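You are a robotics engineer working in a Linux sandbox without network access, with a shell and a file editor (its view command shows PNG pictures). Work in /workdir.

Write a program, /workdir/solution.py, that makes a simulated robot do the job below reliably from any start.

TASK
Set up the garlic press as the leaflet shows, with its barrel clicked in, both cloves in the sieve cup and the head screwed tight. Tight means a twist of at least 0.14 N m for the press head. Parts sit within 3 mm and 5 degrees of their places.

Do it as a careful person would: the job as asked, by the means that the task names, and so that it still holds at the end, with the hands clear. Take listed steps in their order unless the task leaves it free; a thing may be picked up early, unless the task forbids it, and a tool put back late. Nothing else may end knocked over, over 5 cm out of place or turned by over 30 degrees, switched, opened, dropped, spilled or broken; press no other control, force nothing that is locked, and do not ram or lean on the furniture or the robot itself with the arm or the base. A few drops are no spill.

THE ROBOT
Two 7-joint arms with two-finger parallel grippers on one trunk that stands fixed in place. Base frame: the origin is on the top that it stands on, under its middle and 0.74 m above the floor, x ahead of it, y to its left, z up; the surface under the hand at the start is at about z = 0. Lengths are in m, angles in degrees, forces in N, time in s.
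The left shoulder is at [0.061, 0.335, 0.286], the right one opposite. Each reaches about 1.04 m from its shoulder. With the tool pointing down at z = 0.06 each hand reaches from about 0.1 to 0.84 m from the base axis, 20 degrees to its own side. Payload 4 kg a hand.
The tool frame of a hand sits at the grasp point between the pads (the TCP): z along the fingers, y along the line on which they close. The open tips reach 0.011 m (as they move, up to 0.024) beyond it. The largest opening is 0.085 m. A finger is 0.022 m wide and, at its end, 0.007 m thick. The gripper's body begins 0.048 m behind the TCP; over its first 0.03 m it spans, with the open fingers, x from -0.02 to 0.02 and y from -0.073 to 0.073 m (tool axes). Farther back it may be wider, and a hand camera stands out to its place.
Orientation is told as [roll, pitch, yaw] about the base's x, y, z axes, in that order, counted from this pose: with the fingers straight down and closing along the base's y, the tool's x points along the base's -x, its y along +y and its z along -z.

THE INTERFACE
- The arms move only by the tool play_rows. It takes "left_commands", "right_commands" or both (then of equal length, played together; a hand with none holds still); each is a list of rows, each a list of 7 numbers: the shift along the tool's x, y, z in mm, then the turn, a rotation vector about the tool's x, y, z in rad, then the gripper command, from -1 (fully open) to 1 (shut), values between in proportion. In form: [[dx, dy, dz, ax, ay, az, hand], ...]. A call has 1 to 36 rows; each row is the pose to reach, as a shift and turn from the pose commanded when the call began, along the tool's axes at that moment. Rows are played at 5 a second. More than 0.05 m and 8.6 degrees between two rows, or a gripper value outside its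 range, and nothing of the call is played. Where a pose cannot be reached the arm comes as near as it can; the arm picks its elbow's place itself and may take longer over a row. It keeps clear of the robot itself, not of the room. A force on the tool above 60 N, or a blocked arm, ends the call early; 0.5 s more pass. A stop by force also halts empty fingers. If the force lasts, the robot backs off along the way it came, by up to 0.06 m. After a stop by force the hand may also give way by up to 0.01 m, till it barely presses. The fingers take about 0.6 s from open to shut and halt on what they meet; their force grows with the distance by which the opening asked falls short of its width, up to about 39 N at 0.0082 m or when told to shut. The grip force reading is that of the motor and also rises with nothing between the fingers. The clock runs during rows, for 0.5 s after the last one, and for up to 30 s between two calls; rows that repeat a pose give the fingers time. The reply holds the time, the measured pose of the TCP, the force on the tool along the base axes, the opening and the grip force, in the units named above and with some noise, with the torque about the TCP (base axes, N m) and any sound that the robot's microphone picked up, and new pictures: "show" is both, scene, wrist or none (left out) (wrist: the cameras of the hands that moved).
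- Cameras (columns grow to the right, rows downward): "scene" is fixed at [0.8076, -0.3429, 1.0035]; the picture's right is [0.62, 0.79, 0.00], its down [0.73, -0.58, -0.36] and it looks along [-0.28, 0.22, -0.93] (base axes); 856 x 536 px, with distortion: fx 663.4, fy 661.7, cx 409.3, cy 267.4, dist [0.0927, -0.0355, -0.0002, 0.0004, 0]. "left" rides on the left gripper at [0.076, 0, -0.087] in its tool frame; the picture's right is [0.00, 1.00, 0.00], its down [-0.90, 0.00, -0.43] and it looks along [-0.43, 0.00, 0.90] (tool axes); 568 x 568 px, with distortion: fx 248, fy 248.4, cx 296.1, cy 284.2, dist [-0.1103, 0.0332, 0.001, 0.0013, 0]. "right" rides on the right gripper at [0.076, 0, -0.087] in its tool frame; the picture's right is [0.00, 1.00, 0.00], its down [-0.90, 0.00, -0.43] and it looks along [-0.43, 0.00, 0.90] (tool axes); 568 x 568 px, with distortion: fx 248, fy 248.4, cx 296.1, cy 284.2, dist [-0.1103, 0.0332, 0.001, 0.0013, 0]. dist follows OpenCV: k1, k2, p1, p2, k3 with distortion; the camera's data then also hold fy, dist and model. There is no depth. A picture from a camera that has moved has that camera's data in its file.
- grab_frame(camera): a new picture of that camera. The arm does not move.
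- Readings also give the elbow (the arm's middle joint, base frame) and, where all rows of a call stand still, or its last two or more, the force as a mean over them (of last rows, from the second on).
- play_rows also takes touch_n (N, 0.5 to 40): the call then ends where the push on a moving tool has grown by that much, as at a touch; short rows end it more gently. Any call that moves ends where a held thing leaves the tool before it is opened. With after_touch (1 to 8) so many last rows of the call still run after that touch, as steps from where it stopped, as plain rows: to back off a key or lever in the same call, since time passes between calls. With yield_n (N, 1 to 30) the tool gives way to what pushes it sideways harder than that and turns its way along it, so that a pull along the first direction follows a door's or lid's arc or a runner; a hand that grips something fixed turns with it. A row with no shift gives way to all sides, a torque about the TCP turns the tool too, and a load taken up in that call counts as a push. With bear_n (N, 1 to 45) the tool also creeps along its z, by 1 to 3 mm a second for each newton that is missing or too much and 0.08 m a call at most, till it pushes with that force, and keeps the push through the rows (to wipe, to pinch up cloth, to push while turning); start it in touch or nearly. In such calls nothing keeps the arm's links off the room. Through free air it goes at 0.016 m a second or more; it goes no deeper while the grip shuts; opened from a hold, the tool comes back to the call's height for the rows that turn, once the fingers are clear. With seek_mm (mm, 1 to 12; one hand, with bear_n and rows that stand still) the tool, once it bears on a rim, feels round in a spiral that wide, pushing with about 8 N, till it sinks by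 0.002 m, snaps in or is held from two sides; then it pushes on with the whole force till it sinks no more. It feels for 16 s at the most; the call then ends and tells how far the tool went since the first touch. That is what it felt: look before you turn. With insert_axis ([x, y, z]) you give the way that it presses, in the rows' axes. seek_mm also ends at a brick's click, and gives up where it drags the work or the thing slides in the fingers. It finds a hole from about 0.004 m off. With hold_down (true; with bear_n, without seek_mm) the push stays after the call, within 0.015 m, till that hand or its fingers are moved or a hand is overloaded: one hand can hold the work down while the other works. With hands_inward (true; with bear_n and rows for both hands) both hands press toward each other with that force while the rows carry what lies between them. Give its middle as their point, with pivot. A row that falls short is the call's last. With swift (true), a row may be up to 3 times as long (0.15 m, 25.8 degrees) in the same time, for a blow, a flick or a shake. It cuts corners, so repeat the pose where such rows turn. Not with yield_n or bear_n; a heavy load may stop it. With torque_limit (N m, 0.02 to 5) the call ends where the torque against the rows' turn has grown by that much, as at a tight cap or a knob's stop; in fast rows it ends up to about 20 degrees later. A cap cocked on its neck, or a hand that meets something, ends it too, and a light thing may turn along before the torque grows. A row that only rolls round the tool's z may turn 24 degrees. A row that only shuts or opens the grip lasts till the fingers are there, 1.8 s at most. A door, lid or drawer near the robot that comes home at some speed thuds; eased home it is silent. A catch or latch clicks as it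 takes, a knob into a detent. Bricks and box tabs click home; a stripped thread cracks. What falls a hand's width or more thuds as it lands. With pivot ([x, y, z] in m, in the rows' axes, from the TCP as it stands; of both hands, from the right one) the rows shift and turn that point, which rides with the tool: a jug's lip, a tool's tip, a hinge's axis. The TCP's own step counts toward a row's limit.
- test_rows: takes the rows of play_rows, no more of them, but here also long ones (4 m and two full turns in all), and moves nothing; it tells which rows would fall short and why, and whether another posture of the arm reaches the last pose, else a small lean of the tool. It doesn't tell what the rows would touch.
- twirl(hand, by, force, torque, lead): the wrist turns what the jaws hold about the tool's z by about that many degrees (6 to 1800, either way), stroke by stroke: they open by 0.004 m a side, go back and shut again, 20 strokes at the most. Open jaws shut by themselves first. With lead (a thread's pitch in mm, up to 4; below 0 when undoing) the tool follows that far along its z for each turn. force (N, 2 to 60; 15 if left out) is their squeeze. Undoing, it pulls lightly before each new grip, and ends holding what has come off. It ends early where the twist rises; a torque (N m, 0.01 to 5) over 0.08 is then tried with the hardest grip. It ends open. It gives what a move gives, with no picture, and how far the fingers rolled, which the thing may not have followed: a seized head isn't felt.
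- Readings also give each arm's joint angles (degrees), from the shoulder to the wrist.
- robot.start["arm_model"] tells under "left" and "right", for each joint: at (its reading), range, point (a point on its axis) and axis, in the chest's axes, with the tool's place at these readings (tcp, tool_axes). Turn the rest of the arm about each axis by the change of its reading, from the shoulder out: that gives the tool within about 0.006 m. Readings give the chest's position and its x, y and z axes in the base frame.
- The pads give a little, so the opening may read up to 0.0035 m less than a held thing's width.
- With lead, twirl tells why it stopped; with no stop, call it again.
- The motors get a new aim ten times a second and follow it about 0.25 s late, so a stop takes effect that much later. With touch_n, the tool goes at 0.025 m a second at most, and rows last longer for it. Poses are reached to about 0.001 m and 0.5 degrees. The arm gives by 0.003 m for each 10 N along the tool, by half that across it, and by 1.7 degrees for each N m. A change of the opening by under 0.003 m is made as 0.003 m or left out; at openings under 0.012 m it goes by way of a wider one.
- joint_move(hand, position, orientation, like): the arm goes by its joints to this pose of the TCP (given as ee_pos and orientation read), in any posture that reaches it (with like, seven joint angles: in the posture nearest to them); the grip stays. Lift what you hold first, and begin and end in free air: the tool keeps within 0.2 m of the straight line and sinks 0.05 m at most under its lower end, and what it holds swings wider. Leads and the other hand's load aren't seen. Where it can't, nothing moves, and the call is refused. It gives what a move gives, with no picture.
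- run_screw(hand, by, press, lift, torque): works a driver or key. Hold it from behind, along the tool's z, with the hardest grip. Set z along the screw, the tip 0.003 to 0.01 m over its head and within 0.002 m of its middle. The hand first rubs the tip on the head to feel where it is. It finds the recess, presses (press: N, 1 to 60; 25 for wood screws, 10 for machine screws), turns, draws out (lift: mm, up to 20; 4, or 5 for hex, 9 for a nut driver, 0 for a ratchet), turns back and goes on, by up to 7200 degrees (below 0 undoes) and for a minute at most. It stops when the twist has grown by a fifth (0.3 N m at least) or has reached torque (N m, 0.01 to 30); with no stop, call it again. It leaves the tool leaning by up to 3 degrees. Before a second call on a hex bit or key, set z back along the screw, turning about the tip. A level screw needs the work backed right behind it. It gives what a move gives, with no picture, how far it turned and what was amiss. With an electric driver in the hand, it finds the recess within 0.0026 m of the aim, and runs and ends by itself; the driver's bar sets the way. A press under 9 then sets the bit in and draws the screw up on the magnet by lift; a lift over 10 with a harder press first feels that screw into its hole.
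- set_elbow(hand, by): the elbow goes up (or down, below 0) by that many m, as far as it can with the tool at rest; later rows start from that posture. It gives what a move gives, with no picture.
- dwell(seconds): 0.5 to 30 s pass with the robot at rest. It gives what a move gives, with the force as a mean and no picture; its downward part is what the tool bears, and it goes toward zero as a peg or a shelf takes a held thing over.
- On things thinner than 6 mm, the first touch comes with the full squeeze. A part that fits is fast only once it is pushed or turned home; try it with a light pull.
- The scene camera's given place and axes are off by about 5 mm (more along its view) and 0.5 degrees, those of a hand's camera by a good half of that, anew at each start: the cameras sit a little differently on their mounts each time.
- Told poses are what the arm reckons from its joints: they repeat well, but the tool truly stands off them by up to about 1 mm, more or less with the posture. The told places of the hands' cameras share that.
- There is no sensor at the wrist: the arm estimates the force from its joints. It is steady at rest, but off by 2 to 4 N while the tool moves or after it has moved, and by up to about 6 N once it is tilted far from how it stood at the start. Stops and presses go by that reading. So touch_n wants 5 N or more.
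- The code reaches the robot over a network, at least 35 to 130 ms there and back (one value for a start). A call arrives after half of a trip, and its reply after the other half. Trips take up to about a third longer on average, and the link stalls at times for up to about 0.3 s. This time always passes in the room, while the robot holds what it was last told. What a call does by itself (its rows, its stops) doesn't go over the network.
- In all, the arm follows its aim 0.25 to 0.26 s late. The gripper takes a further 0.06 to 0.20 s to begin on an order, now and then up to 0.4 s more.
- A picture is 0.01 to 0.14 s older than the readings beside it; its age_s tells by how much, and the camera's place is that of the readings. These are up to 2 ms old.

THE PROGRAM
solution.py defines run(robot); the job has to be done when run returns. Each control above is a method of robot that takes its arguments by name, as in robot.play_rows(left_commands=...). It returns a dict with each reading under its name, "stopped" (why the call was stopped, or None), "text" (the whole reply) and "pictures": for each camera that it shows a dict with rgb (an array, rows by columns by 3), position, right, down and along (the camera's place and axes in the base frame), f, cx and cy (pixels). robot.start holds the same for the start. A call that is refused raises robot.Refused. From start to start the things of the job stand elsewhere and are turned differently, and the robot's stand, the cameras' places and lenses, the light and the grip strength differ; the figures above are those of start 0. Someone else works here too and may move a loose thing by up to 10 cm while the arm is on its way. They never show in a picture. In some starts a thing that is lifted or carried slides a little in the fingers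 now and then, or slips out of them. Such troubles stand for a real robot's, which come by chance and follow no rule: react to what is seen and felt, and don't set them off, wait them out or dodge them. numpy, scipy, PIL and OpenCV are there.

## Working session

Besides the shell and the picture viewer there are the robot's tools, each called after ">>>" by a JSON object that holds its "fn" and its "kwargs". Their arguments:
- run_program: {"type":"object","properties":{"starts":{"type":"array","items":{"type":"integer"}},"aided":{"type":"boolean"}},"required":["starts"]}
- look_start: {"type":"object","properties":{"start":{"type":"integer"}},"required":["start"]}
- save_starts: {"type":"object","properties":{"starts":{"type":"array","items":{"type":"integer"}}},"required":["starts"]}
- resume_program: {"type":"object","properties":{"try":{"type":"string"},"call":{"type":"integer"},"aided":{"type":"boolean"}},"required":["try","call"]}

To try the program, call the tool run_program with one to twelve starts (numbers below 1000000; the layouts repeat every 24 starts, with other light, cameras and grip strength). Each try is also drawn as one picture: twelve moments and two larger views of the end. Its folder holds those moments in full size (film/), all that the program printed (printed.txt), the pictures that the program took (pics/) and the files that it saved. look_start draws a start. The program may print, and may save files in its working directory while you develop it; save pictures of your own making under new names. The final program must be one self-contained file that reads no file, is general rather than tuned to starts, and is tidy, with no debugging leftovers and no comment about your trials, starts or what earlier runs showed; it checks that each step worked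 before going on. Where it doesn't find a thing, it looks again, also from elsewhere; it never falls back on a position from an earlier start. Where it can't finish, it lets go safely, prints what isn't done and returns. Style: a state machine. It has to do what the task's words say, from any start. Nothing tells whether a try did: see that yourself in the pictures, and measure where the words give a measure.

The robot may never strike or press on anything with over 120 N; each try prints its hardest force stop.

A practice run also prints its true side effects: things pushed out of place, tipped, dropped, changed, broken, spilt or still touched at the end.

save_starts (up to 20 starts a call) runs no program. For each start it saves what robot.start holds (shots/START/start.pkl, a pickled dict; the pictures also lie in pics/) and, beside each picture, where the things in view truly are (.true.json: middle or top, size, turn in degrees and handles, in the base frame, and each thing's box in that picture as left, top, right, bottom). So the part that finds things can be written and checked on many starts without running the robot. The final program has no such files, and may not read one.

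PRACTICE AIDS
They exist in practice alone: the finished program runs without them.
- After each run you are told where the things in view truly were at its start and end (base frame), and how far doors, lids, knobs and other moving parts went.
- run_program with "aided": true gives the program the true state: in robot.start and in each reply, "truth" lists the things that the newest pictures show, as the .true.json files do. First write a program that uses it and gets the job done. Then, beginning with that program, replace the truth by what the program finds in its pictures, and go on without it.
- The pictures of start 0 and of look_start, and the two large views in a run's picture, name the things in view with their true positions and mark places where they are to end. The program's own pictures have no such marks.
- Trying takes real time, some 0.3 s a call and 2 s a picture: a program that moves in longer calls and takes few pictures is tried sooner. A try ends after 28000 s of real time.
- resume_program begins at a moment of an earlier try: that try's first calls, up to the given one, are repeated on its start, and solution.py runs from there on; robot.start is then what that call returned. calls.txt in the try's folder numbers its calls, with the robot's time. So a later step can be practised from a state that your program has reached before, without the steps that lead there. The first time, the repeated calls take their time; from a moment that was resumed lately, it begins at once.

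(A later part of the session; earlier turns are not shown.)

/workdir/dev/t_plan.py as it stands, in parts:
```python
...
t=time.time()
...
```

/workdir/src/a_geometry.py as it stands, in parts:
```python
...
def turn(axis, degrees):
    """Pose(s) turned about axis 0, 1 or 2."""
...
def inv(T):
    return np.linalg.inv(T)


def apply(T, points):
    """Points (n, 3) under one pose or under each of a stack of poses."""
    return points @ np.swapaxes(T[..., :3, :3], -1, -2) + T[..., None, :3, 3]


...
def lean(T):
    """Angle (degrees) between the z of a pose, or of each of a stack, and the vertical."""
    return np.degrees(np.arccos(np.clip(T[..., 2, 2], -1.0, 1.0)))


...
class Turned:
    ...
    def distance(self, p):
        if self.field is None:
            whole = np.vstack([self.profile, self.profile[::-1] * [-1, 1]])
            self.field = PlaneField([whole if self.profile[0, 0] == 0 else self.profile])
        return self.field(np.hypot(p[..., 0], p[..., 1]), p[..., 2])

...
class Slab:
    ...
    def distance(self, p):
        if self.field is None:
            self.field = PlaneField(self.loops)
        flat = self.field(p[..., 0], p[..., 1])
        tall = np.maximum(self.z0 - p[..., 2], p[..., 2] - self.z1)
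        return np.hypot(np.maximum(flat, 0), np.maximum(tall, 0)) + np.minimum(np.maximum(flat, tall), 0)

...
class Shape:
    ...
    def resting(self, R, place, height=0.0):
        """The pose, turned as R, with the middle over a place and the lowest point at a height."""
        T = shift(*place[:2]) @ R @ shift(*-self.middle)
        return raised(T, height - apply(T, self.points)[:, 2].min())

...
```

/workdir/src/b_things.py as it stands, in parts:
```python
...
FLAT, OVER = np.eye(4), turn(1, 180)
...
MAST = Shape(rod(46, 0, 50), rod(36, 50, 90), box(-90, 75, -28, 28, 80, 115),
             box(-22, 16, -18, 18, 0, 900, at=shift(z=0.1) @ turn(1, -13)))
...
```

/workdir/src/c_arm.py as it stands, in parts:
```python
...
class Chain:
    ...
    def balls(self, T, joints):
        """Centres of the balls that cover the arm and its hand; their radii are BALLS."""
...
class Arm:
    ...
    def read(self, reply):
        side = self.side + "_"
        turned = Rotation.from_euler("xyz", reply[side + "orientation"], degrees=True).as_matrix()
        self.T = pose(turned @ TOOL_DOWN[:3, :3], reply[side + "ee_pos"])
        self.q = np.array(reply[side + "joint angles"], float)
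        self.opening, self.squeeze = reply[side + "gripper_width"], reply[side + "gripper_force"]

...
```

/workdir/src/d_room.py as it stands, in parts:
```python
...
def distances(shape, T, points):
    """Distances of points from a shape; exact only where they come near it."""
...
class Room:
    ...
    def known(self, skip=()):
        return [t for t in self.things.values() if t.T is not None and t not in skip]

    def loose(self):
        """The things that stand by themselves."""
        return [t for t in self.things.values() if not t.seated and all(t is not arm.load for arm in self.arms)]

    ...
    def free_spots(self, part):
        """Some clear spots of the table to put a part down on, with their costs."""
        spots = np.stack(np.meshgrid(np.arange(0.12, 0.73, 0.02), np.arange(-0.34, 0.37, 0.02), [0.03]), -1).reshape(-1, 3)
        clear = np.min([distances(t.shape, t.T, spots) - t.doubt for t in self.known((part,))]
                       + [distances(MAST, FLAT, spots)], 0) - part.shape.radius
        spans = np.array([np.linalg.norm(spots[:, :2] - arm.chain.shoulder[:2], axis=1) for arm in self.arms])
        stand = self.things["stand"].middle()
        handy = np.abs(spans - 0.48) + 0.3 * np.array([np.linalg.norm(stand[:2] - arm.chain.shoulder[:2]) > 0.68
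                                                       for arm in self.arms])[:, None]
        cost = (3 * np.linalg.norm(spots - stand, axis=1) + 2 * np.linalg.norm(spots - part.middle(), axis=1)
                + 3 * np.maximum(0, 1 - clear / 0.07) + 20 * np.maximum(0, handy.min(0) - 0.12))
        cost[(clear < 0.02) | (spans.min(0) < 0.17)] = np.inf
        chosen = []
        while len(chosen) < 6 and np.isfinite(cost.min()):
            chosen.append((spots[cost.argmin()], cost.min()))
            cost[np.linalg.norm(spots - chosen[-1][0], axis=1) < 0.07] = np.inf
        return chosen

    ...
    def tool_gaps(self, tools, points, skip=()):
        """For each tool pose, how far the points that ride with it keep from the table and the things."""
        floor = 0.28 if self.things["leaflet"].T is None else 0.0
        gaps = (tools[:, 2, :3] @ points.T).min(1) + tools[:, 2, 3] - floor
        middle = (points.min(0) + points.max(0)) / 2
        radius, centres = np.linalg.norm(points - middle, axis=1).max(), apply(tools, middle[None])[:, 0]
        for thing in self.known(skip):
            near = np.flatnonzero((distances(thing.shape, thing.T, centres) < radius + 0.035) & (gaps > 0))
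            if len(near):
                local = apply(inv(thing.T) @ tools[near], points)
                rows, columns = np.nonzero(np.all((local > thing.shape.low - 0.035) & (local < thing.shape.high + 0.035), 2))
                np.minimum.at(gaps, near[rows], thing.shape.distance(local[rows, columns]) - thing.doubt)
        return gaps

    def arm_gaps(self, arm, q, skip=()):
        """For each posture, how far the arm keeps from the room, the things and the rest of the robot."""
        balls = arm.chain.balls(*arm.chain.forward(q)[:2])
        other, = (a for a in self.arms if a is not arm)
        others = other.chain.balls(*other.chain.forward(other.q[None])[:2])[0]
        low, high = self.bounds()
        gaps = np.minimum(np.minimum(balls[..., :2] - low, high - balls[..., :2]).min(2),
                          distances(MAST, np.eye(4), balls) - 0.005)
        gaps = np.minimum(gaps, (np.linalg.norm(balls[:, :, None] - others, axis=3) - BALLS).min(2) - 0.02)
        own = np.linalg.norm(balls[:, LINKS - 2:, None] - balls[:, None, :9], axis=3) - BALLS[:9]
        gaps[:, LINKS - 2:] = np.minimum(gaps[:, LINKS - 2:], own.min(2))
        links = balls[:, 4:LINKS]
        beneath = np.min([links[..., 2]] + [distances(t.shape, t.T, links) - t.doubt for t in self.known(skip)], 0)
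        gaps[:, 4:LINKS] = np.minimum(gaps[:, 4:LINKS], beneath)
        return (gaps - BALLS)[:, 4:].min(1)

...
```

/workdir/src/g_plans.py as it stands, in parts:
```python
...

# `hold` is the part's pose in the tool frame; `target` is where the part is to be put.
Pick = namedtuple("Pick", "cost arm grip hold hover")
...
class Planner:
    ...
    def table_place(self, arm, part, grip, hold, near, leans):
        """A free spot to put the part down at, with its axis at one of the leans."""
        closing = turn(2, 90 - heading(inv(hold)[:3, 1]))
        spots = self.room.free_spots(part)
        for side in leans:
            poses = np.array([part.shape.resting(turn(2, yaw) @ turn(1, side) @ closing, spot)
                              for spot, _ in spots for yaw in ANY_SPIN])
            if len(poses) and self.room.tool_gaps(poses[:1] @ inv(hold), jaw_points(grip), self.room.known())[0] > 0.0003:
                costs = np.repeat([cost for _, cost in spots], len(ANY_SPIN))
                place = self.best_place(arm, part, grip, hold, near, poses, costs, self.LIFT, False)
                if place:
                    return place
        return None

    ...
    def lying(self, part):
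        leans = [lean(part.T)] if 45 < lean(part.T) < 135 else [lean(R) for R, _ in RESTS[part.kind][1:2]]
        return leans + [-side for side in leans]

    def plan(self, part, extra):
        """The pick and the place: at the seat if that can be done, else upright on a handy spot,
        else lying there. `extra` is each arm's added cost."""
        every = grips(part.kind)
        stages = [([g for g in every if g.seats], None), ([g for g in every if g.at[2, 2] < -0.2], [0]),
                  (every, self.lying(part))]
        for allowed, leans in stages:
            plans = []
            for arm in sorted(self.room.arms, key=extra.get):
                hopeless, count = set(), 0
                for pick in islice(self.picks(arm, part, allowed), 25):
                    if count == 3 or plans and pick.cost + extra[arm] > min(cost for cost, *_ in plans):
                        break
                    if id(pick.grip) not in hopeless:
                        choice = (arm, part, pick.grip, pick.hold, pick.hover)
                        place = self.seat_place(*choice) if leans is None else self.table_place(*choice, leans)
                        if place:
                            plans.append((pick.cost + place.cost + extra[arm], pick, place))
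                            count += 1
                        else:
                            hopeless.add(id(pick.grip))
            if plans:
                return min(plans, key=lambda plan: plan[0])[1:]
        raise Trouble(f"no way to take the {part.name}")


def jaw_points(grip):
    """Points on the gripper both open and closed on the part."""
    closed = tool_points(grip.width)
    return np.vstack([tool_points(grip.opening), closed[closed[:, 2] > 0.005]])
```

```bash
cd /workdir; python - <<'E'
p='/workdir/src/d_room.py'; s=open(p).read()
s=s.replace('''        for thing in self.known(skip):
            near = np.flatnonzero((distances(thing.shape, thing.T, centres) < radius + 0.035) & (gaps > 0))
            if len(near):
                local = apply(inv(thing.T) @ tools[near], points)
                rows, columns = np.nonzero(np.all((local > thing.shape.low - 0.035) & (local < thing.shape.high + 0.035), 2))
                np.minimum.at(gaps, near[rows], thing.shape.distance(local[rows, columns]) - thing.doubt)
        return gaps''','''        for shape, T, doubt in self.obstacles(skip):
            near = np.flatnonzero((distances(shape, T, centres) < radius + 0.035) & (gaps > 0))
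            if len(near):
                local = apply(inv(T) @ tools[near], points)
                rows, columns = np.nonzero(np.all((local > shape.low - 0.035) & (local < shape.high + 0.035), 2))
                np.minimum.at(gaps, near[rows], shape.distance(local[rows, columns]) - doubt)
        return gaps''')
s=s.replace('''        gaps = np.minimum(np.minimum(balls[..., :2] - low, high - balls[..., :2]).min(2),
                          distances(MAST, np.eye(4), balls) - 0.005)
''','''        gaps = np.minimum(balls[..., :2] - low, high - balls[..., :2]).min(2)
''')
s=s.replace('''[distances(t.shape, t.T, links) - t.doubt for t in self.known(skip)], 0)''','''[distances(shape, T, links) - doubt for shape, T, doubt in self.obstacles(skip)], 0)''')
s=s.replace('''        clear = np.min([distances(t.shape, t.T, spots) - t.doubt for t in self.known((part,))]
                       + [distances(MAST, FLAT, spots)], 0) - part.shape.radius''','''        clear = np.min([distances(shape, T, spots) - doubt for shape, T, doubt in self.obstacles((part,))], 0) - part.shape.radius''')
s=s.replace('''    def loose(self):''','''    def obstacles(self, skip=()):
        return [(MAST, FLAT, 0.006)] + [(t.shape, t.T, t.doubt) for t in self.known(skip)]

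    def loose(self):''')
open(p,'w').write(s)
p='/workdir/src/g_plans.py'; s=open(p).read()
s=s.replace('''            if len(poses) and self.room.tool_gaps(poses[:1] @ inv(hold), jaw_points(grip), self.room.known())[0] > 0.0003:''','''            if len(poses) and over_table(part.shape, grip, side):''')
s=s.replace('''        stages = [([g for g in every if g.seats], None), ([g for g in every if g.at[2, 2] < -0.2], [0]),
                  (every, self.lying(part))]
        for allowed, leans in stages:
            plans = []
''','''        for leans in (None, [0], self.lying(part)):
            allowed = [g for g in every if (g.seats if leans is None else any(over_table(part.shape, g, side) for side in leans))]
            plans = []
''')
a=s.index("def jaw_points"); jp=s[a:]; s=s[:a].rstrip()+"\n"
s=s.replace("# `hold` is the part's pose",jp+'''

def over_table(shape, grip, side):
    """Whether the hand keeps off the table when the part rests on it with its axis at that lean."""
    tool = shape.resting(turn(1, side), (0, 0)) @ grip.at
    return lean(tool) > 95 and apply(tool, jaw_points(grip))[:, 2].min() > 0.0005


# `hold` is the part's pose''')
open(p,'w').write(s)
E
cd dev; (python t_plan.py $(seq 0 11) > ../tmp/p1.txt &  python t_plan.py $(seq 12 23) > ../tmp/p2.txt; wait); cat ../tmp/p1.txt ../tmp/p2.txt | grep -v -E '^[0-9]+ .{12} [lr] w[0-9]+ a0 tilt0 c[0-9.+]+ SEAT' | cut -c1-210
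```

```text
catch cup 24 576 5 0.7
yoke 32 64 5 2.1
barrel 24 576 1 3.4
sieve cup 24 576 7 3.9
clove 45 72 45 4.4
head 23 482 1 5.9
0 first clove  r w14 a15 tilt15 c4.3+1.0 SEAT 1.0s
0 second clove r w14 a15 tilt15 c3.2+1.1 SEAT 0.8s
0 head         r w25 a90 tilt30 c4.2+1.4 (0.62,-0.16) lean90 0.9s -> r w25 a90 tilt0 c2.2+0.8 (0.62,-0.16) lean90 0.5s -> r w25 a90 tilt0 c2.2+0.8 (0.62,-0.16) lean90 0.5s -> r w25 a90 tilt0 c2.2+0.8 (0.62,-0.1
1 sieve cup    r w40 a15 tilt15 c1.3+1.6 SEAT 0.3s
1 head         r w25 a60 tilt30 c2.1+1.9 (0.62,-0.26) lean0 0.4s -> r w54 a0 tilt0 c1.0+1.0 SEAT 0.3s
2 yoke         r w72 a15 tilt15 c2.2+0.8 SEAT 0.3s
2 sieve cup    r w40 a45 tilt45 c2.3+1.6 SEAT 1.2s
2 first clove  l w14 a30 tilt30 c6.3+1.4 SEAT 0.3s
2 second clove r w14 a15 tilt15 c3.0+1.4 SEAT 0.7s
2 head         r w54 a135 tilt45 c4.5+1.8 (0.27,-0.24) lean90 0.4s -> r w54 a105 tilt15 c3.5+1.0 (0.27,-0.23) lean90 0.8s -> r w54 a105 tilt15 c3.4+1.0 (0.27,-0.23) lean90 0.8s -> r w54 a105 tilt15 c3.4+1.0 (0.
3 sieve cup    r w40 a30 tilt30 c1.7+1.6 SEAT 0.5s
3 first clove  r w14 a15 tilt15 c4.8+1.3 SEAT 0.7s
3 head         r w54 a105 tilt21 c3.9+2.4 (0.48,-0.31) lean90 0.5s -> r w25 a90 tilt0 c2.3+0.7 (0.48,-0.31) lean90 0.5s -> r w25 a90 tilt0 c2.3+0.7 (0.48,-0.31) lean90 0.5s -> r w25 a90 tilt0 c2.3+0.7 (0.48,-0.
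4 yoke         r w72 a15 tilt15 c2.5+0.6 SEAT 0.3s
4 barrel       r w47 a45 tilt45 c2.1+1.4 (0.18,-0.20) lean0 0.7s -> l w47 a0 tilt0 c1.0+0.8 SEAT 0.3s
4 first clove  r w14 a15 tilt15 c3.5+1.6 SEAT 0.7s
4 head         r w25 a45 tilt47 c2.5+2.7 (0.22,-0.20) lean0 0.4s -> l w54 a0 tilt0 c1.6+1.5 SEAT 0.3s
5 yoke         r w72 a15 tilt15 c2.6+0.8 SEAT 0.4s
5 first clove  r w14 a15 tilt15 c4.4+1.1 SEAT 0.5s
5 head         l w54 a105 tilt15 c3.5+1.8 (0.22,-0.20) lean90 0.8s -> l w25 a75 tilt15 c2.3+1.2 (0.22,-0.20) lean90 0.5s -> l w25 a75 tilt15 c2.3+1.2 (0.22,-0.20) lean90 0.5s -> l w25 a75 tilt15 c2.3+1.2 (0.22,
6 yoke         r w52 a30 tilt30 c3.5+5.2 (0.36,-0.34) lean0 1.1s -> r w72 a15 tilt15 c2.2+0.4 SEAT 0.2s
6 first clove  r w14 a15 tilt15 c4.6+1.0 SEAT 0.7s
6 head         l w25 a60 tilt30 c2.8+2.2 (0.64,-0.24) lean0 0.7s -> r w54 a0 tilt0 c1.0+1.0 SEAT 0.2s
7 sieve cup    l w40 a30 tilt30 c2.2+1.8 SEAT 0.6s
7 first clove  r w14 a15 tilt15 c3.5+1.4 SEAT 0.7s
7 head         r w25 a75 tilt15 c2.6+1.0 (0.22,-0.19) lean90 0.5s -> r w25 a60 tilt30 c2.0+2.2 (0.24,-0.16) lean0 0.5s -> l w54 a0 tilt0 c1.5+1.1 SEAT 0.3s
8 sieve cup    r w40 a30 tilt30 c1.7+1.8 SEAT 0.3s
8 head         r w25 a75 tilt15 c2.1+1.0 (0.65,-0.31) lean90 0.5s -> r w25 a75 tilt15 c2.0+0.8 (0.64,-0.31) lean90 0.6s -> r w25 a75 tilt15 c2.0+0.8 (0.64,-0.31) lean90 0.6s -> r w25 a75 tilt15 c2.0+0.8 (0.64,-
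9 catch cup    r w53 a30 tilt30 c1.9+1.3 SEAT 0.7s
9 first clove  r w14 a15 tilt15 c4.4+1.0 SEAT 0.5s
9 head         r w25 a60 tilt30 c1.9+2.5 (0.24,-0.12) lean0 0.7s -> r w54 a0 tilt0 c3.0+1.5 SEAT 0.5s
10 yoke         r w72 a0 tilt0 c1.8+2.7 (0.32,-0.02) lean0 1.6s -> r w72 a0 tilt0 c1.8+2.6 (0.32,-0.02) lean0 1.6s -> r w72 a0 tilt0 c1.8+2.6 (0.32,-0.02) lean0 1.5s -> r w72 a0 tilt0 c1.8+2.6 (0.32,-0.02) lean
10 sieve cup    l w40 a15 tilt15 c1.6+1.8 SEAT 0.7s
10 first clove  r w14 a15 tilt15 c3.9+1.8 SEAT 0.6s
10 head         r w25 a60 tilt30 c3.5+1.8 (0.28,-0.04) lean90 0.9s -> r w25 a60 tilt30 c2.0+2.4 (0.32,-0.04) lean0 0.5s -> r w54 a0 tilt0 c1.4+1.1 SEAT 0.3s
11 yoke         r w52 a30 tilt30 c3.5+4.7 (0.46,-0.04) lean0 0.7s -> r w72 a0 tilt0 c1.8+0.3 SEAT 0.3s
11 sieve cup    r w40 a15 tilt15 c1.2+1.2 SEAT 0.3s
11 head         r w25 a60 tilt30 c2.6+2.1 (0.56,-0.02) lean0 0.7s -> r w54 a0 tilt0 c1.1+1.2 SEAT 0.2s
catch cup 24 576 5 0.6
yoke 32 64 5 2.1
barrel 24 576 1 3.3
sieve cup 24 576 7 3.8
clove 45 72 45 4.3
head 23 482 1 5.8
12 first clove  l w14 a15 tilt15 c4.3+0.9 SEAT 0.9s
12 second clove l w14 a15 tilt15 c3.8+0.9 SEAT 0.8s
12 head         r w54 a135 tilt47 c6.1+1.9 (0.23,-0.10) lean90 1.2s -> l w25 a60 tilt33 c3.2+1.9 (0.20,-0.10) lean0 0.3s -> l w54 a0 tilt0 c1.8+1.2 SEAT 0.3s
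13 yoke         r w72 a15 tilt15 c2.1+0.5 SEAT 0.2s
13 first clove  r w14 a15 tilt15 c4.3+1.0 SEAT 0.6s
13 head         r w54 a120 tilt33 c4.8+1.8 (0.59,-0.07) lean90 0.4s -> l w25 a60 tilt33 c2.9+1.8 (0.58,-0.04) lean0 0.2s -> r w54 a0 tilt0 c1.2+1.0 SEAT 0.3s
14 sieve cup    r w40 a15 tilt15 c1.3+1.0 SEAT 0.5s
14 first clove  r w14 a15 tilt15 c4.5+1.6 SEAT 0.7s
14 head         r w25 a60 tilt30 c2.5+6.0 (0.54,-0.28) lean0 0.3s -> r w54 a0 tilt0 c1.2+1.2 SEAT 0.3s
15 yoke         l w72 a15 tilt15 c2.4+1.0 SEAT 0.4s
15 head         r w25 a90 tilt0 c2.3+1.1 (0.58,-0.21) lean90 0.5s -> r w25 a75 tilt15 c2.0+0.7 (0.58,-0.21) lean90 0.5s -> r w25 a75 tilt15 c2.0+0.7 (0.58,-0.21) lean90 0.6s -> r w25 a75 tilt15 c2.0+0.7 (0.58,-
16 sieve cup    r w40 a30 tilt30 c1.7+1.8 SEAT 0.4s
16 first clove  l w14 a15 tilt15 c4.3+0.8 SEAT 0.8s
16 head         r w25 a45 tilt45 c2.6+2.1 (0.64,-0.26) lean0 0.4s -> r w54 a0 tilt0 c1.0+0.9 SEAT 0.2s
17 sieve cup    r w40 a30 tilt30 c1.7+1.5 SEAT 0.4s
17 first clove  r w14 a15 tilt15 c5.0+1.1 SEAT 0.8s
17 head         r w25 a90 tilt0 c2.3+1.1 (0.60,-0.23) lean90 0.7s -> r w25 a75 tilt15 c2.0+0.7 (0.60,-0.23) lean90 0.7s -> r w25 a75 tilt15 c2.0+0.7 (0.60,-0.23) lean90 0.6s -> r w25 a75 tilt15 c2.0+0.7 (0.60,-
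18 sieve cup    r w40 a30 tilt30 c1.6+1.5 SEAT 0.3s
18 first clove  r w14 a15 tilt15 c4.0+1.1 SEAT 0.5s
18 head         r w25 a75 tilt21 c2.6+1.0 (0.64,-0.37) lean90 0.5s -> r w25 a75 tilt15 c2.0+0.7 (0.64,-0.37) lean90 0.6s -> r w25 a75 tilt15 c2.0+0.7 (0.64,-0.37) lean90 0.6s -> r w25 a75 tilt15 c2.0+0.7 (0.64,
19 yoke         r w72 a45 tilt45 c3.3+4.5 (0.54,-0.02) lean0 1.2s -> r w72 a0 tilt0 c1.5+0.2 SEAT 0.2s
19 head         r w25 a90 tilt15 c2.8+1.3 (0.54,-0.04) lean90 0.6s -> r w25 a75 tilt15 c2.0+0.7 (0.54,-0.04) lean90 0.5s -> r w25 a75 tilt15 c2.0+0.7 (0.54,-0.04) lean90 0.5s -> r w25 a75 tilt15 c2.0+0.7 (0.54,
20 yoke         r w52 a30 tilt30 c3.4+4.2 (0.26,-0.02) lean0 1.1s -> r w72 a0 tilt0 c1.9+0.8 SEAT 0.2s
20 sieve cup    r w40 a15 tilt15 c1.3+1.2 SEAT 0.3s
20 head         r w25 a45 tilt45 c2.8+2.3 (0.46,-0.02) lean0 0.7s -> r w54 a0 tilt0 c1.3+0.9 SEAT 0.3s
21 sieve cup    r w40 a15 tilt15 c1.3+1.2 SEAT 0.3s
21 first clove  r w14 a15 tilt15 c4.1+1.2 SEAT 0.7s
21 head         r w25 a90 tilt45 c6.8+1.7 (0.61,-0.19) lean90 0.6s -> r w25 a75 tilt15 c2.0+0.8 (0.60,-0.19) lean90 0.5s -> r w25 a60 tilt41 c4.4+1.9 (0.62,-0.16) lean0 0.4s -> r w54 a0 tilt0 c1.4+1.1 SEAT 0.3s
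22 first clove  l w14 a15 tilt15 c4.4+1.2 SEAT 0.5s
22 second clove l w14 a15 tilt15 c3.7+1.1 SEAT 0.5s
22 head         l w25 a60 tilt30 c2.2+2.6 (0.20,-0.14) lean0 0.4s -> l w54 a0 tilt0 c1.8+1.2 SEAT 0.3s
23 head         r w25 a45 tilt45 c2.9+2.0 (0.62,-0.24) lean0 0.4s -> r w54 a0 tilt0 c1.0+0.9 SEAT 0.2s
```

```bash
cd /workdir; ls; wc -l src/*.py dev/*.py
```

```text
dev
pics
runs
shots
solution.py
src
start0
tmp
   265 src/a_geometry.py
    66 src/b_things.py
   198 src/c_arm.py
   272 src/d_room.py
   274 src/e_vision.py
   112 src/f_eyes.py
   201 src/g_plans.py
   375 src/h_job.py
    40 dev/base0.py
     7 dev/build.py
    81 dev/devtail.py
    18 dev/ex1.py
    10 dev/ex10.py
    26 dev/ex2.py
    18 dev/ex3.py
    31 dev/ex4.py
    28 dev/ex5.py
    10 dev/ex6.py
    31 dev/ex7.py
    15 dev/ex8.py
    28 dev/ex8b.py
    15 dev/ex9.py
    34 dev/exlib.py
    88 dev/geo.py
    41 dev/ik0.py
    70 dev/lib.py
    18 dev/mont.py
    14 dev/t_class.py
     8 dev/t_class2.py
    20 dev/t_find.py
     9 dev/t_leaf.py
    19 dev/t_leaf2.py
    20 dev/t_plan.py
    21 dev/vis0.py
  2483 total
```

```bash
cd /workdir; cat src/a_geometry.py src/b_things.py
```

```text
import math
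from collections import Counter, namedtuple
from enum import Enum
from functools import lru_cache
from itertools import islice

import cv2
import numpy as np
from scipy.sparse.csgraph import dijkstra
from scipy.spatial.transform import Rotation

# ----------------------------------------------------------------------------
# Poses (4 x 4 matrices, metres) and solids
# ----------------------------------------------------------------------------

UP = np.array([0.0, 0.0, 1.0])
TOOL_DOWN = np.diag([-1.0, 1.0, -1.0, 1.0])


def unit(v):
    v = np.asarray(v, float)
    return v / np.maximum(np.linalg.norm(v, axis=-1, keepdims=True), 1e-12)


def wrap(degrees, period=360.0):
    return (degrees + period / 2) % period - period / 2


def pose(R=None, t=(0.0, 0.0, 0.0)):
    T = np.eye(4)
    if R is not None:
        T[:3, :3] = R
    T[:3, 3] = t
    return T


def shift(x=0.0, y=0.0, z=0.0):
    return pose(t=(x, y, z))


def raised(T, height):
    return shift(z=height) @ T


def backed(T, distance):
    """A tool pose drawn back along its own fingers."""
    return T @ shift(z=-distance)


def turn(axis, degrees):
    """Pose(s) turned about axis 0, 1 or 2."""
    a = np.radians(np.asarray(degrees, float))
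    T = np.tile(np.eye(4), a.shape + (1, 1))
    i, j = (axis + 1) % 3, (axis + 2) % 3
    T[..., i, i] = T[..., j, j] = np.cos(a)
    T[..., j, i] = np.sin(a)
    T[..., i, j] = -np.sin(a)
    return T


def twist(six):
    """Pose from a shift and a rotation vector."""
    return pose(Rotation.from_rotvec(six[3:]).as_matrix(), six[:3])


def untwist(T):
    return np.r_[T[:3, 3], Rotation.from_matrix(T[:3, :3]).as_rotvec()]


def inv(T):
    return np.linalg.inv(T)


def apply(T, points):
    """Points (n, 3) under one pose or under each of a stack of poses."""
    return points @ np.swapaxes(T[..., :3, :3], -1, -2) + T[..., None, :3, 3]


def gap(A, B):
    """Distance (m) and angle (degrees) between two poses."""
    six = untwist(inv(A) @ B)
    return np.linalg.norm(six[:3]), math.degrees(np.linalg.norm(six[3:]))


def between(A, B, count):
    """`count` poses on the straight way from A to B, ending with B."""
    six = untwist(inv(A) @ B)
    return np.array([A @ twist(six * (i + 1) / count) for i in range(count)])


def heading(v):
    return math.degrees(math.atan2(v[1], v[0]))


def lean(T):
    """Angle (degrees) between the z of a pose, or of each of a stack, and the vertical."""
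    return np.degrees(np.arccos(np.clip(T[..., 2, 2], -1.0, 1.0)))


def ring(radius, count, start=0.0):
    a = np.radians(start + np.arange(count) * 360.0 / count)
    return radius * np.c_[np.cos(a), np.sin(a)]


class PlaneField:
    """Signed distance to a plane figure, looked up in a raster."""

    def __init__(self, loops):
        corners = np.vstack(loops)
        size = np.ptp(corners, axis=0)
        self.cell = max(0.0002, size.max() / 700)
        self.low = corners.min(0) - 0.03
        self.count = np.ceil((size + 0.06) / self.cell).astype(int)
        inside = np.zeros(self.count[::-1], np.uint8)
        cv2.fillPoly(inside, [np.round((loop - self.low) / self.cell * 16).astype(np.int32)
                              for loop in loops], 1, shift=4)
        self.field = self.cell * (cv2.distanceTransform(1 - inside, cv2.DIST_L2, 0)
                                  - cv2.distanceTransform(inside, cv2.DIST_L2, 0) + inside)

    def __call__(self, a, b):
        a, b = (a - self.low[0]) / self.cell + 0.5, (b - self.low[1]) / self.cell + 0.5
        i, j = np.clip(a, 0, self.count[0] - 1), np.clip(b, 0, self.count[1] - 1)
        return self.field[j.astype(int), i.astype(int)] + self.cell * np.hypot(a - i, b - j)


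def along_line(a, b, spacing):
    count = max(1, int(np.linalg.norm(b - a) / spacing))
    return a + np.outer((np.arange(count) + 0.5) / count, b - a), np.tile(unit(b - a), (count, 1))


class Turned:
    """A solid of revolution about z. The profile runs anticlockwise as (r, z) in mm;
    `rims` numbers the corners whose circles show as edges in a picture."""

    def __init__(self, profile, rims=(), at=None, tint=None):
        self.profile = np.array(profile, float) / 1000
        self.rims, self.at, self.tint = rims, np.eye(4) if at is None else at, tint
        self.field = None

    def distance(self, p):
        if self.field is None:
            whole = np.vstack([self.profile, self.profile[::-1] * [-1, 1]])
            self.field = PlaneField([whole if self.profile[0, 0] == 0 else self.profile])
        return self.field(np.hypot(p[..., 0], p[..., 1]), p[..., 2])

    def corners(self):
        return np.vstack([np.c_[ring(r, 24), np.full(24, z)] for r, z in self.profile])

    def edges(self, eye, spacing):
        """Points and directions of the rims and of the outline seen from `eye`."""
        lines = []
        for r, z in self.profile[list(self.rims)]:
            around = ring(1.0, max(8, int(2 * math.pi * r / spacing)))
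            zero = np.zeros(len(around))
            lines.append((np.c_[r * around, zero + z], np.c_[-around[:, 1], around[:, 0], zero]))
        reach, bearing = max(math.hypot(eye[0], eye[1]), 1e-6), math.atan2(eye[1], eye[0])
        for (r0, z0), (r1, z1) in zip(self.profile, self.profile[1:]):
            if z1 - z0 > 0.0005:
                cosine = (r0 + (r1 - r0) * (eye[2] - z0) / (z1 - z0)) / reach
                for side in (-1, 1) if abs(cosine) < 0.97 else ():
                    a = bearing + side * math.acos(cosine)
                    out = np.array([math.cos(a), math.sin(a), 0.0])
                    lines.append(along_line(r0 * out + z0 * UP, r1 * out + z1 * UP, spacing))
        return lines


class Slab:
    """A plane figure (outline first, then holes; mm) drawn out from z0 to z1."""

    def __init__(self, loops, z0, z1, at=None, tint=None, shows=True):
        self.loops = [np.array(loop, float) / 1000 for loop in loops]
        self.z0, self.z1, self.shows = z0 / 1000, z1 / 1000, shows
        self.at, self.tint = np.eye(4) if at is None else at, tint
        self.field = None

    def distance(self, p):
        if self.field is None:
            self.field = PlaneField(self.loops)
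        flat = self.field(p[..., 0], p[..., 1])
        tall = np.maximum(self.z0 - p[..., 2], p[..., 2] - self.z1)
        return np.hypot(np.maximum(flat, 0), np.maximum(tall, 0)) + np.minimum(np.maximum(flat, tall), 0)

    def corners(self):
        return np.vstack([np.insert(self.loops[0], 2, z, 1) for z in (self.z0, self.z1)])

    def edges(self, eye, spacing):
        """Points and directions of the edges between a face seen from `eye` and a hidden one."""
        lines = []
        for number, loop in enumerate(self.loops if self.shows else ()):
            step = np.roll(loop, -1, 0) - loop
            outward = np.c_[step[:, 1], -step[:, 0]] * (-1 if number else 1)
            seen = np.sum(outward * (eye[:2] - loop), 1) > 0
            for i, (a, d) in enumerate(zip(loop, step)):
                for z, face_seen in ((self.z0, eye[2] < self.z0), (self.z1, eye[2] > self.z1)):
                    if seen[i] != face_seen:
                        lines.append(along_line(np.r_[a, z], np.r_[a + d, z], spacing))
                if seen[i] != seen[i - 1]:
                    lines.append(along_line(np.r_[a, self.z0], np.r_[a, self.z1], spacing))
        return lines


class Shape:
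    """A rigid thing made of solids."""

    def __init__(self, *solids):
        self.solids = solids
        self.points = np.vstack([apply(s.at, s.corners()) for s in solids])
        self.low, self.high = self.points.min(0), self.points.max(0)
        self.middle = (self.low + self.high) / 2
        self.radius = np.linalg.norm(self.points - self.middle, axis=1).max()

    def distance(self, p):
        return np.min([s.distance((p - s.at[:3, 3]) @ s.at[:3, :3]) for s in self.solids], axis=0)

    def resting(self, R, place, height=0.0):
        """The pose, turned as R, with the middle over a place and the lowest point at a height."""
        T = shift(*place[:2]) @ R @ shift(*-self.middle)
        return raised(T, height - apply(T, self.points)[:, 2].min())

    @lru_cache(None)
    def skin(self, spacing, off=0.0):
        """Points all over the surface, or that far off it."""
        steps = [np.arange(low - 0.7 * spacing, high + spacing, spacing) for low, high in zip(self.low, self.high)]
        grid = np.stack(np.meshgrid(*steps), -1).reshape(-1, 3)
        d = self.distance(grid)
        points = grid[(d > 0) & (d <= spacing)]
        for _ in range(2):
            slope = np.stack([self.distance(points + e) - self.distance(points - e) for e in 0.001 * np.eye(3)], 1)
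            points = points - unit(slope) * (self.distance(points)[:, None] - off)
        return points

    def edges(self, eye, spacing):
        """Points and directions of the edges that can be seen from `eye`."""
        lines = [(apply(s.at, p), d @ s.at[:3, :3].T) for s in self.solids
                 for p, d in s.edges((eye - s.at[:3, 3]) @ s.at[:3, :3], spacing)]
        points, directions = np.vstack([p for p, _ in lines]), np.vstack([d for _, d in lines])
        seen = ~self.hides(points, eye, -0.0002)
        return points[seen], directions[seen]

    def hides(self, points, eye, margin):
        """Which points lie behind this shape, grown by `margin`, as seen from `eye`."""
        way = unit(eye - points)
        nearest = np.sum((self.middle - points) * way, 1)
        miss = np.linalg.norm(points + nearest[:, None] * way - self.middle, axis=1)
        radius = self.radius + margin
        near = np.flatnonzero((miss < radius) & (nearest > -radius))
        run = np.maximum(nearest[near] - radius, 0.0008)
        end = np.minimum(nearest[near] + radius, np.linalg.norm(eye - points[near], axis=1) - 0.02)
        hidden = np.zeros(len(points), bool)
        least = 0.0005
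        while len(near):
            d = self.distance(points[near] + run[:, None] * way[near]) - margin
            hidden[near[d < 0]] = True
            run, least = run + np.maximum(d, least), least * 1.06
            going = (d >= 0) & (run < end)
            near, run, end = near[going], run[going], end[going]
        return hidden


def box(x0, x1, y0, y1, z0, z1, **more):
    return Slab([[(x0, y0), (x1, y0), (x1, y1), (x0, y1)]], z0, z1, **more)


def rod(radius, z0, z1, **more):
    return Turned([(0, z0), (radius, z0), (radius, z1), (0, z1)], **more)


# ----------------------------------------------------------------------------
# The things of the job and the robot's fixed parts (mm)
# ----------------------------------------------------------------------------

def post(x):
    return Turned([(0, 15), (9, 15), (9, 70), (4.9, 70), (4.9, 84), (2.9, 88), (0, 88)], rims=(2, 5), at=shift(x))


YOKE_SIDE = [(74, 8), (66, 16), (44, 16), (22, 36), (-22, 36), (-44, 16), (-66, 16), (-74, 8)]
YOKE_HOLES = [ring(28.5, 6), ring(5.7, 8) + (60, 0), ring(5.7, 8) - (60, 0)]

SHAPES = {
    "leaflet": Shape(box(-210, 210, 0, 1, 0, 306, at=shift(y=-0.093) @ turn(0, -30)),
                     Slab([[(-90, 0), (96, 0), (62, 260)]], -210, 210, at=turn(1, 90) @ turn(2, 90), shows=False)),
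    "stand": Shape(box(-84.7, 84.7, -54.7, 54.7, 4.5, 13.7, tint="green"), post(0.06), post(-0.06),
                   box(-82, 82, -52, 52, 0, 15, shows=False), Slab([ring(27, 16), ring(24, 16)], 15, 21, shows=False)),
    "saucer": Shape(Turned([(0, 0), (36, 0), (55, 12.5), (55, 15), (48, 13.5), (35, 4), (0, 4)], rims=(3,), tint="pale")),
    "catch cup": Shape(Turned([(0, 0), (22, 0), (27, 32), (25.5, 32), (20.8, 1.5), (0, 1.5)], rims=(1, 2, 3, 4), tint="pale")),
    "yoke": Shape(Slab([YOKE_SIDE + [(-x, -y) for x, y in YOKE_SIDE], *YOKE_HOLES], -5, 5, tint="green")),
    "barrel": Shape(Turned([(16, 0), (22, 0), (22, 23), (29, 23), (29, 26.2), (23.3, 26.2), (23.3, 58),
                            (21, 58), (21, 3), (16, 3)], rims=(1, 3, 4, 6, 7), tint="brass"),
                    Slab([ring(25.5, 12), ring(21, 12)], 10, 23, tint="brass", shows=False)),
    "sieve cup": Shape(Turned([(0, 0), (20, 0), (20, 44), (18.8, 44), (18.8, 1.5), (0, 1.5)], rims=(1, 2, 3, 4), tint="pale")),
    "clove": Shape(Turned([(0, -13.5), (4.6, -12.6), (6.6, -9), (7.2, -4), (6.6, 1), (4.6, 6), (2, 10.5), (0, 13.5)],
                          at=turn(1, 90), tint="garlic")),
    "head": Shape(Turned([(0, 11), (24, 11), (24, 0), (27, 0), (27, 14.5), (12.6, 14.5), (12.6, 32.5), (0, 32.5)],
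                         rims=(3, 4, 6), tint="brass"),
                  rod(17.5, 1, 11), rod(4.7, 32.5, 60),
                  rod(6, -26.3, 26.3, rims=(1, 2), at=shift(z=0.064) @ turn(1, 90), tint="black")),
}

# The ways in which a thing can rest on the table, the usual one first, each with the
# turn about the vertical (degrees) after which it looks the same again.
FLAT, OVER = np.eye(4), turn(1, 180)
RESTS = {"stand": [(FLAT, 180)], "saucer": [(FLAT, 0)], "yoke": [(FLAT, 180)],
         "clove": [(FLAT, 360)], "catch cup": [(FLAT, 0), (turn(1, 81.1), 360), (OVER, 0)],
         "sieve cup": [(FLAT, 0), (turn(1, 90), 360), (OVER, 0)],
         "barrel": [(FLAT, 0), (turn(1, 100.2), 360), (turn(1, 73.1), 360), (OVER, 0)],
         "head": [(turn(1, 90), 360), (turn(0, 112), 360), (FLAT, 180)]}

MAST = Shape(rod(46, 0, 50), rod(36, 50, 90), box(-90, 75, -28, 28, 80, 115),
             box(-22, 16, -18, 18, 0, 900, at=shift(z=0.1) @ turn(1, -13)))


def finger_reach(opening):
    """How far (m) the fingertips lie beyond the TCP at an opening."""
    return 0.011 + math.sqrt(0.0572 ** 2 - (opening / 2 - 0.0055) ** 2) - 0.0436


@lru_cache(None)
def hand_shape(millimetres):
    """The gripper with its camera, in the tool frame, at an opening."""
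    half, tip = millimetres / 2, 1000 * finger_reach(millimetres / 1000)
    knuckle = 58 + 0.22 * half
    across = turn(1, 90) @ turn(2, 90)
    solids = [rod(38, -175, -92), box(-20, 20, -43, 43, -95, -65), box(-20, 20, -20, 20, -65, -56),
              box(-55, -30, -17, 17, -116, -78), box(30, 76, -46, 46, -162, -138),
              box(-13, 13, -22, 22, -25, 2, at=shift(0.076, 0, -0.087) @ turn(1, -25.6))]
    for side in (1, -1):
        pad = [(half, tip), (half, tip - 38), (half + 14, tip - 38), (half + 13, tip - 18), (half + 7, tip)]
        link = [(half - 1, tip - 38), (8, -80), (knuckle, -85), (knuckle + 3, -72), (half + 21, tip - 40)]
        for figure, width in ((pad, 11), (link, 19)):
            solids.append(Slab([[(side * y, z) for y, z in figure[::side]]], -width, width, at=across))
    return Shape(*solids)
```

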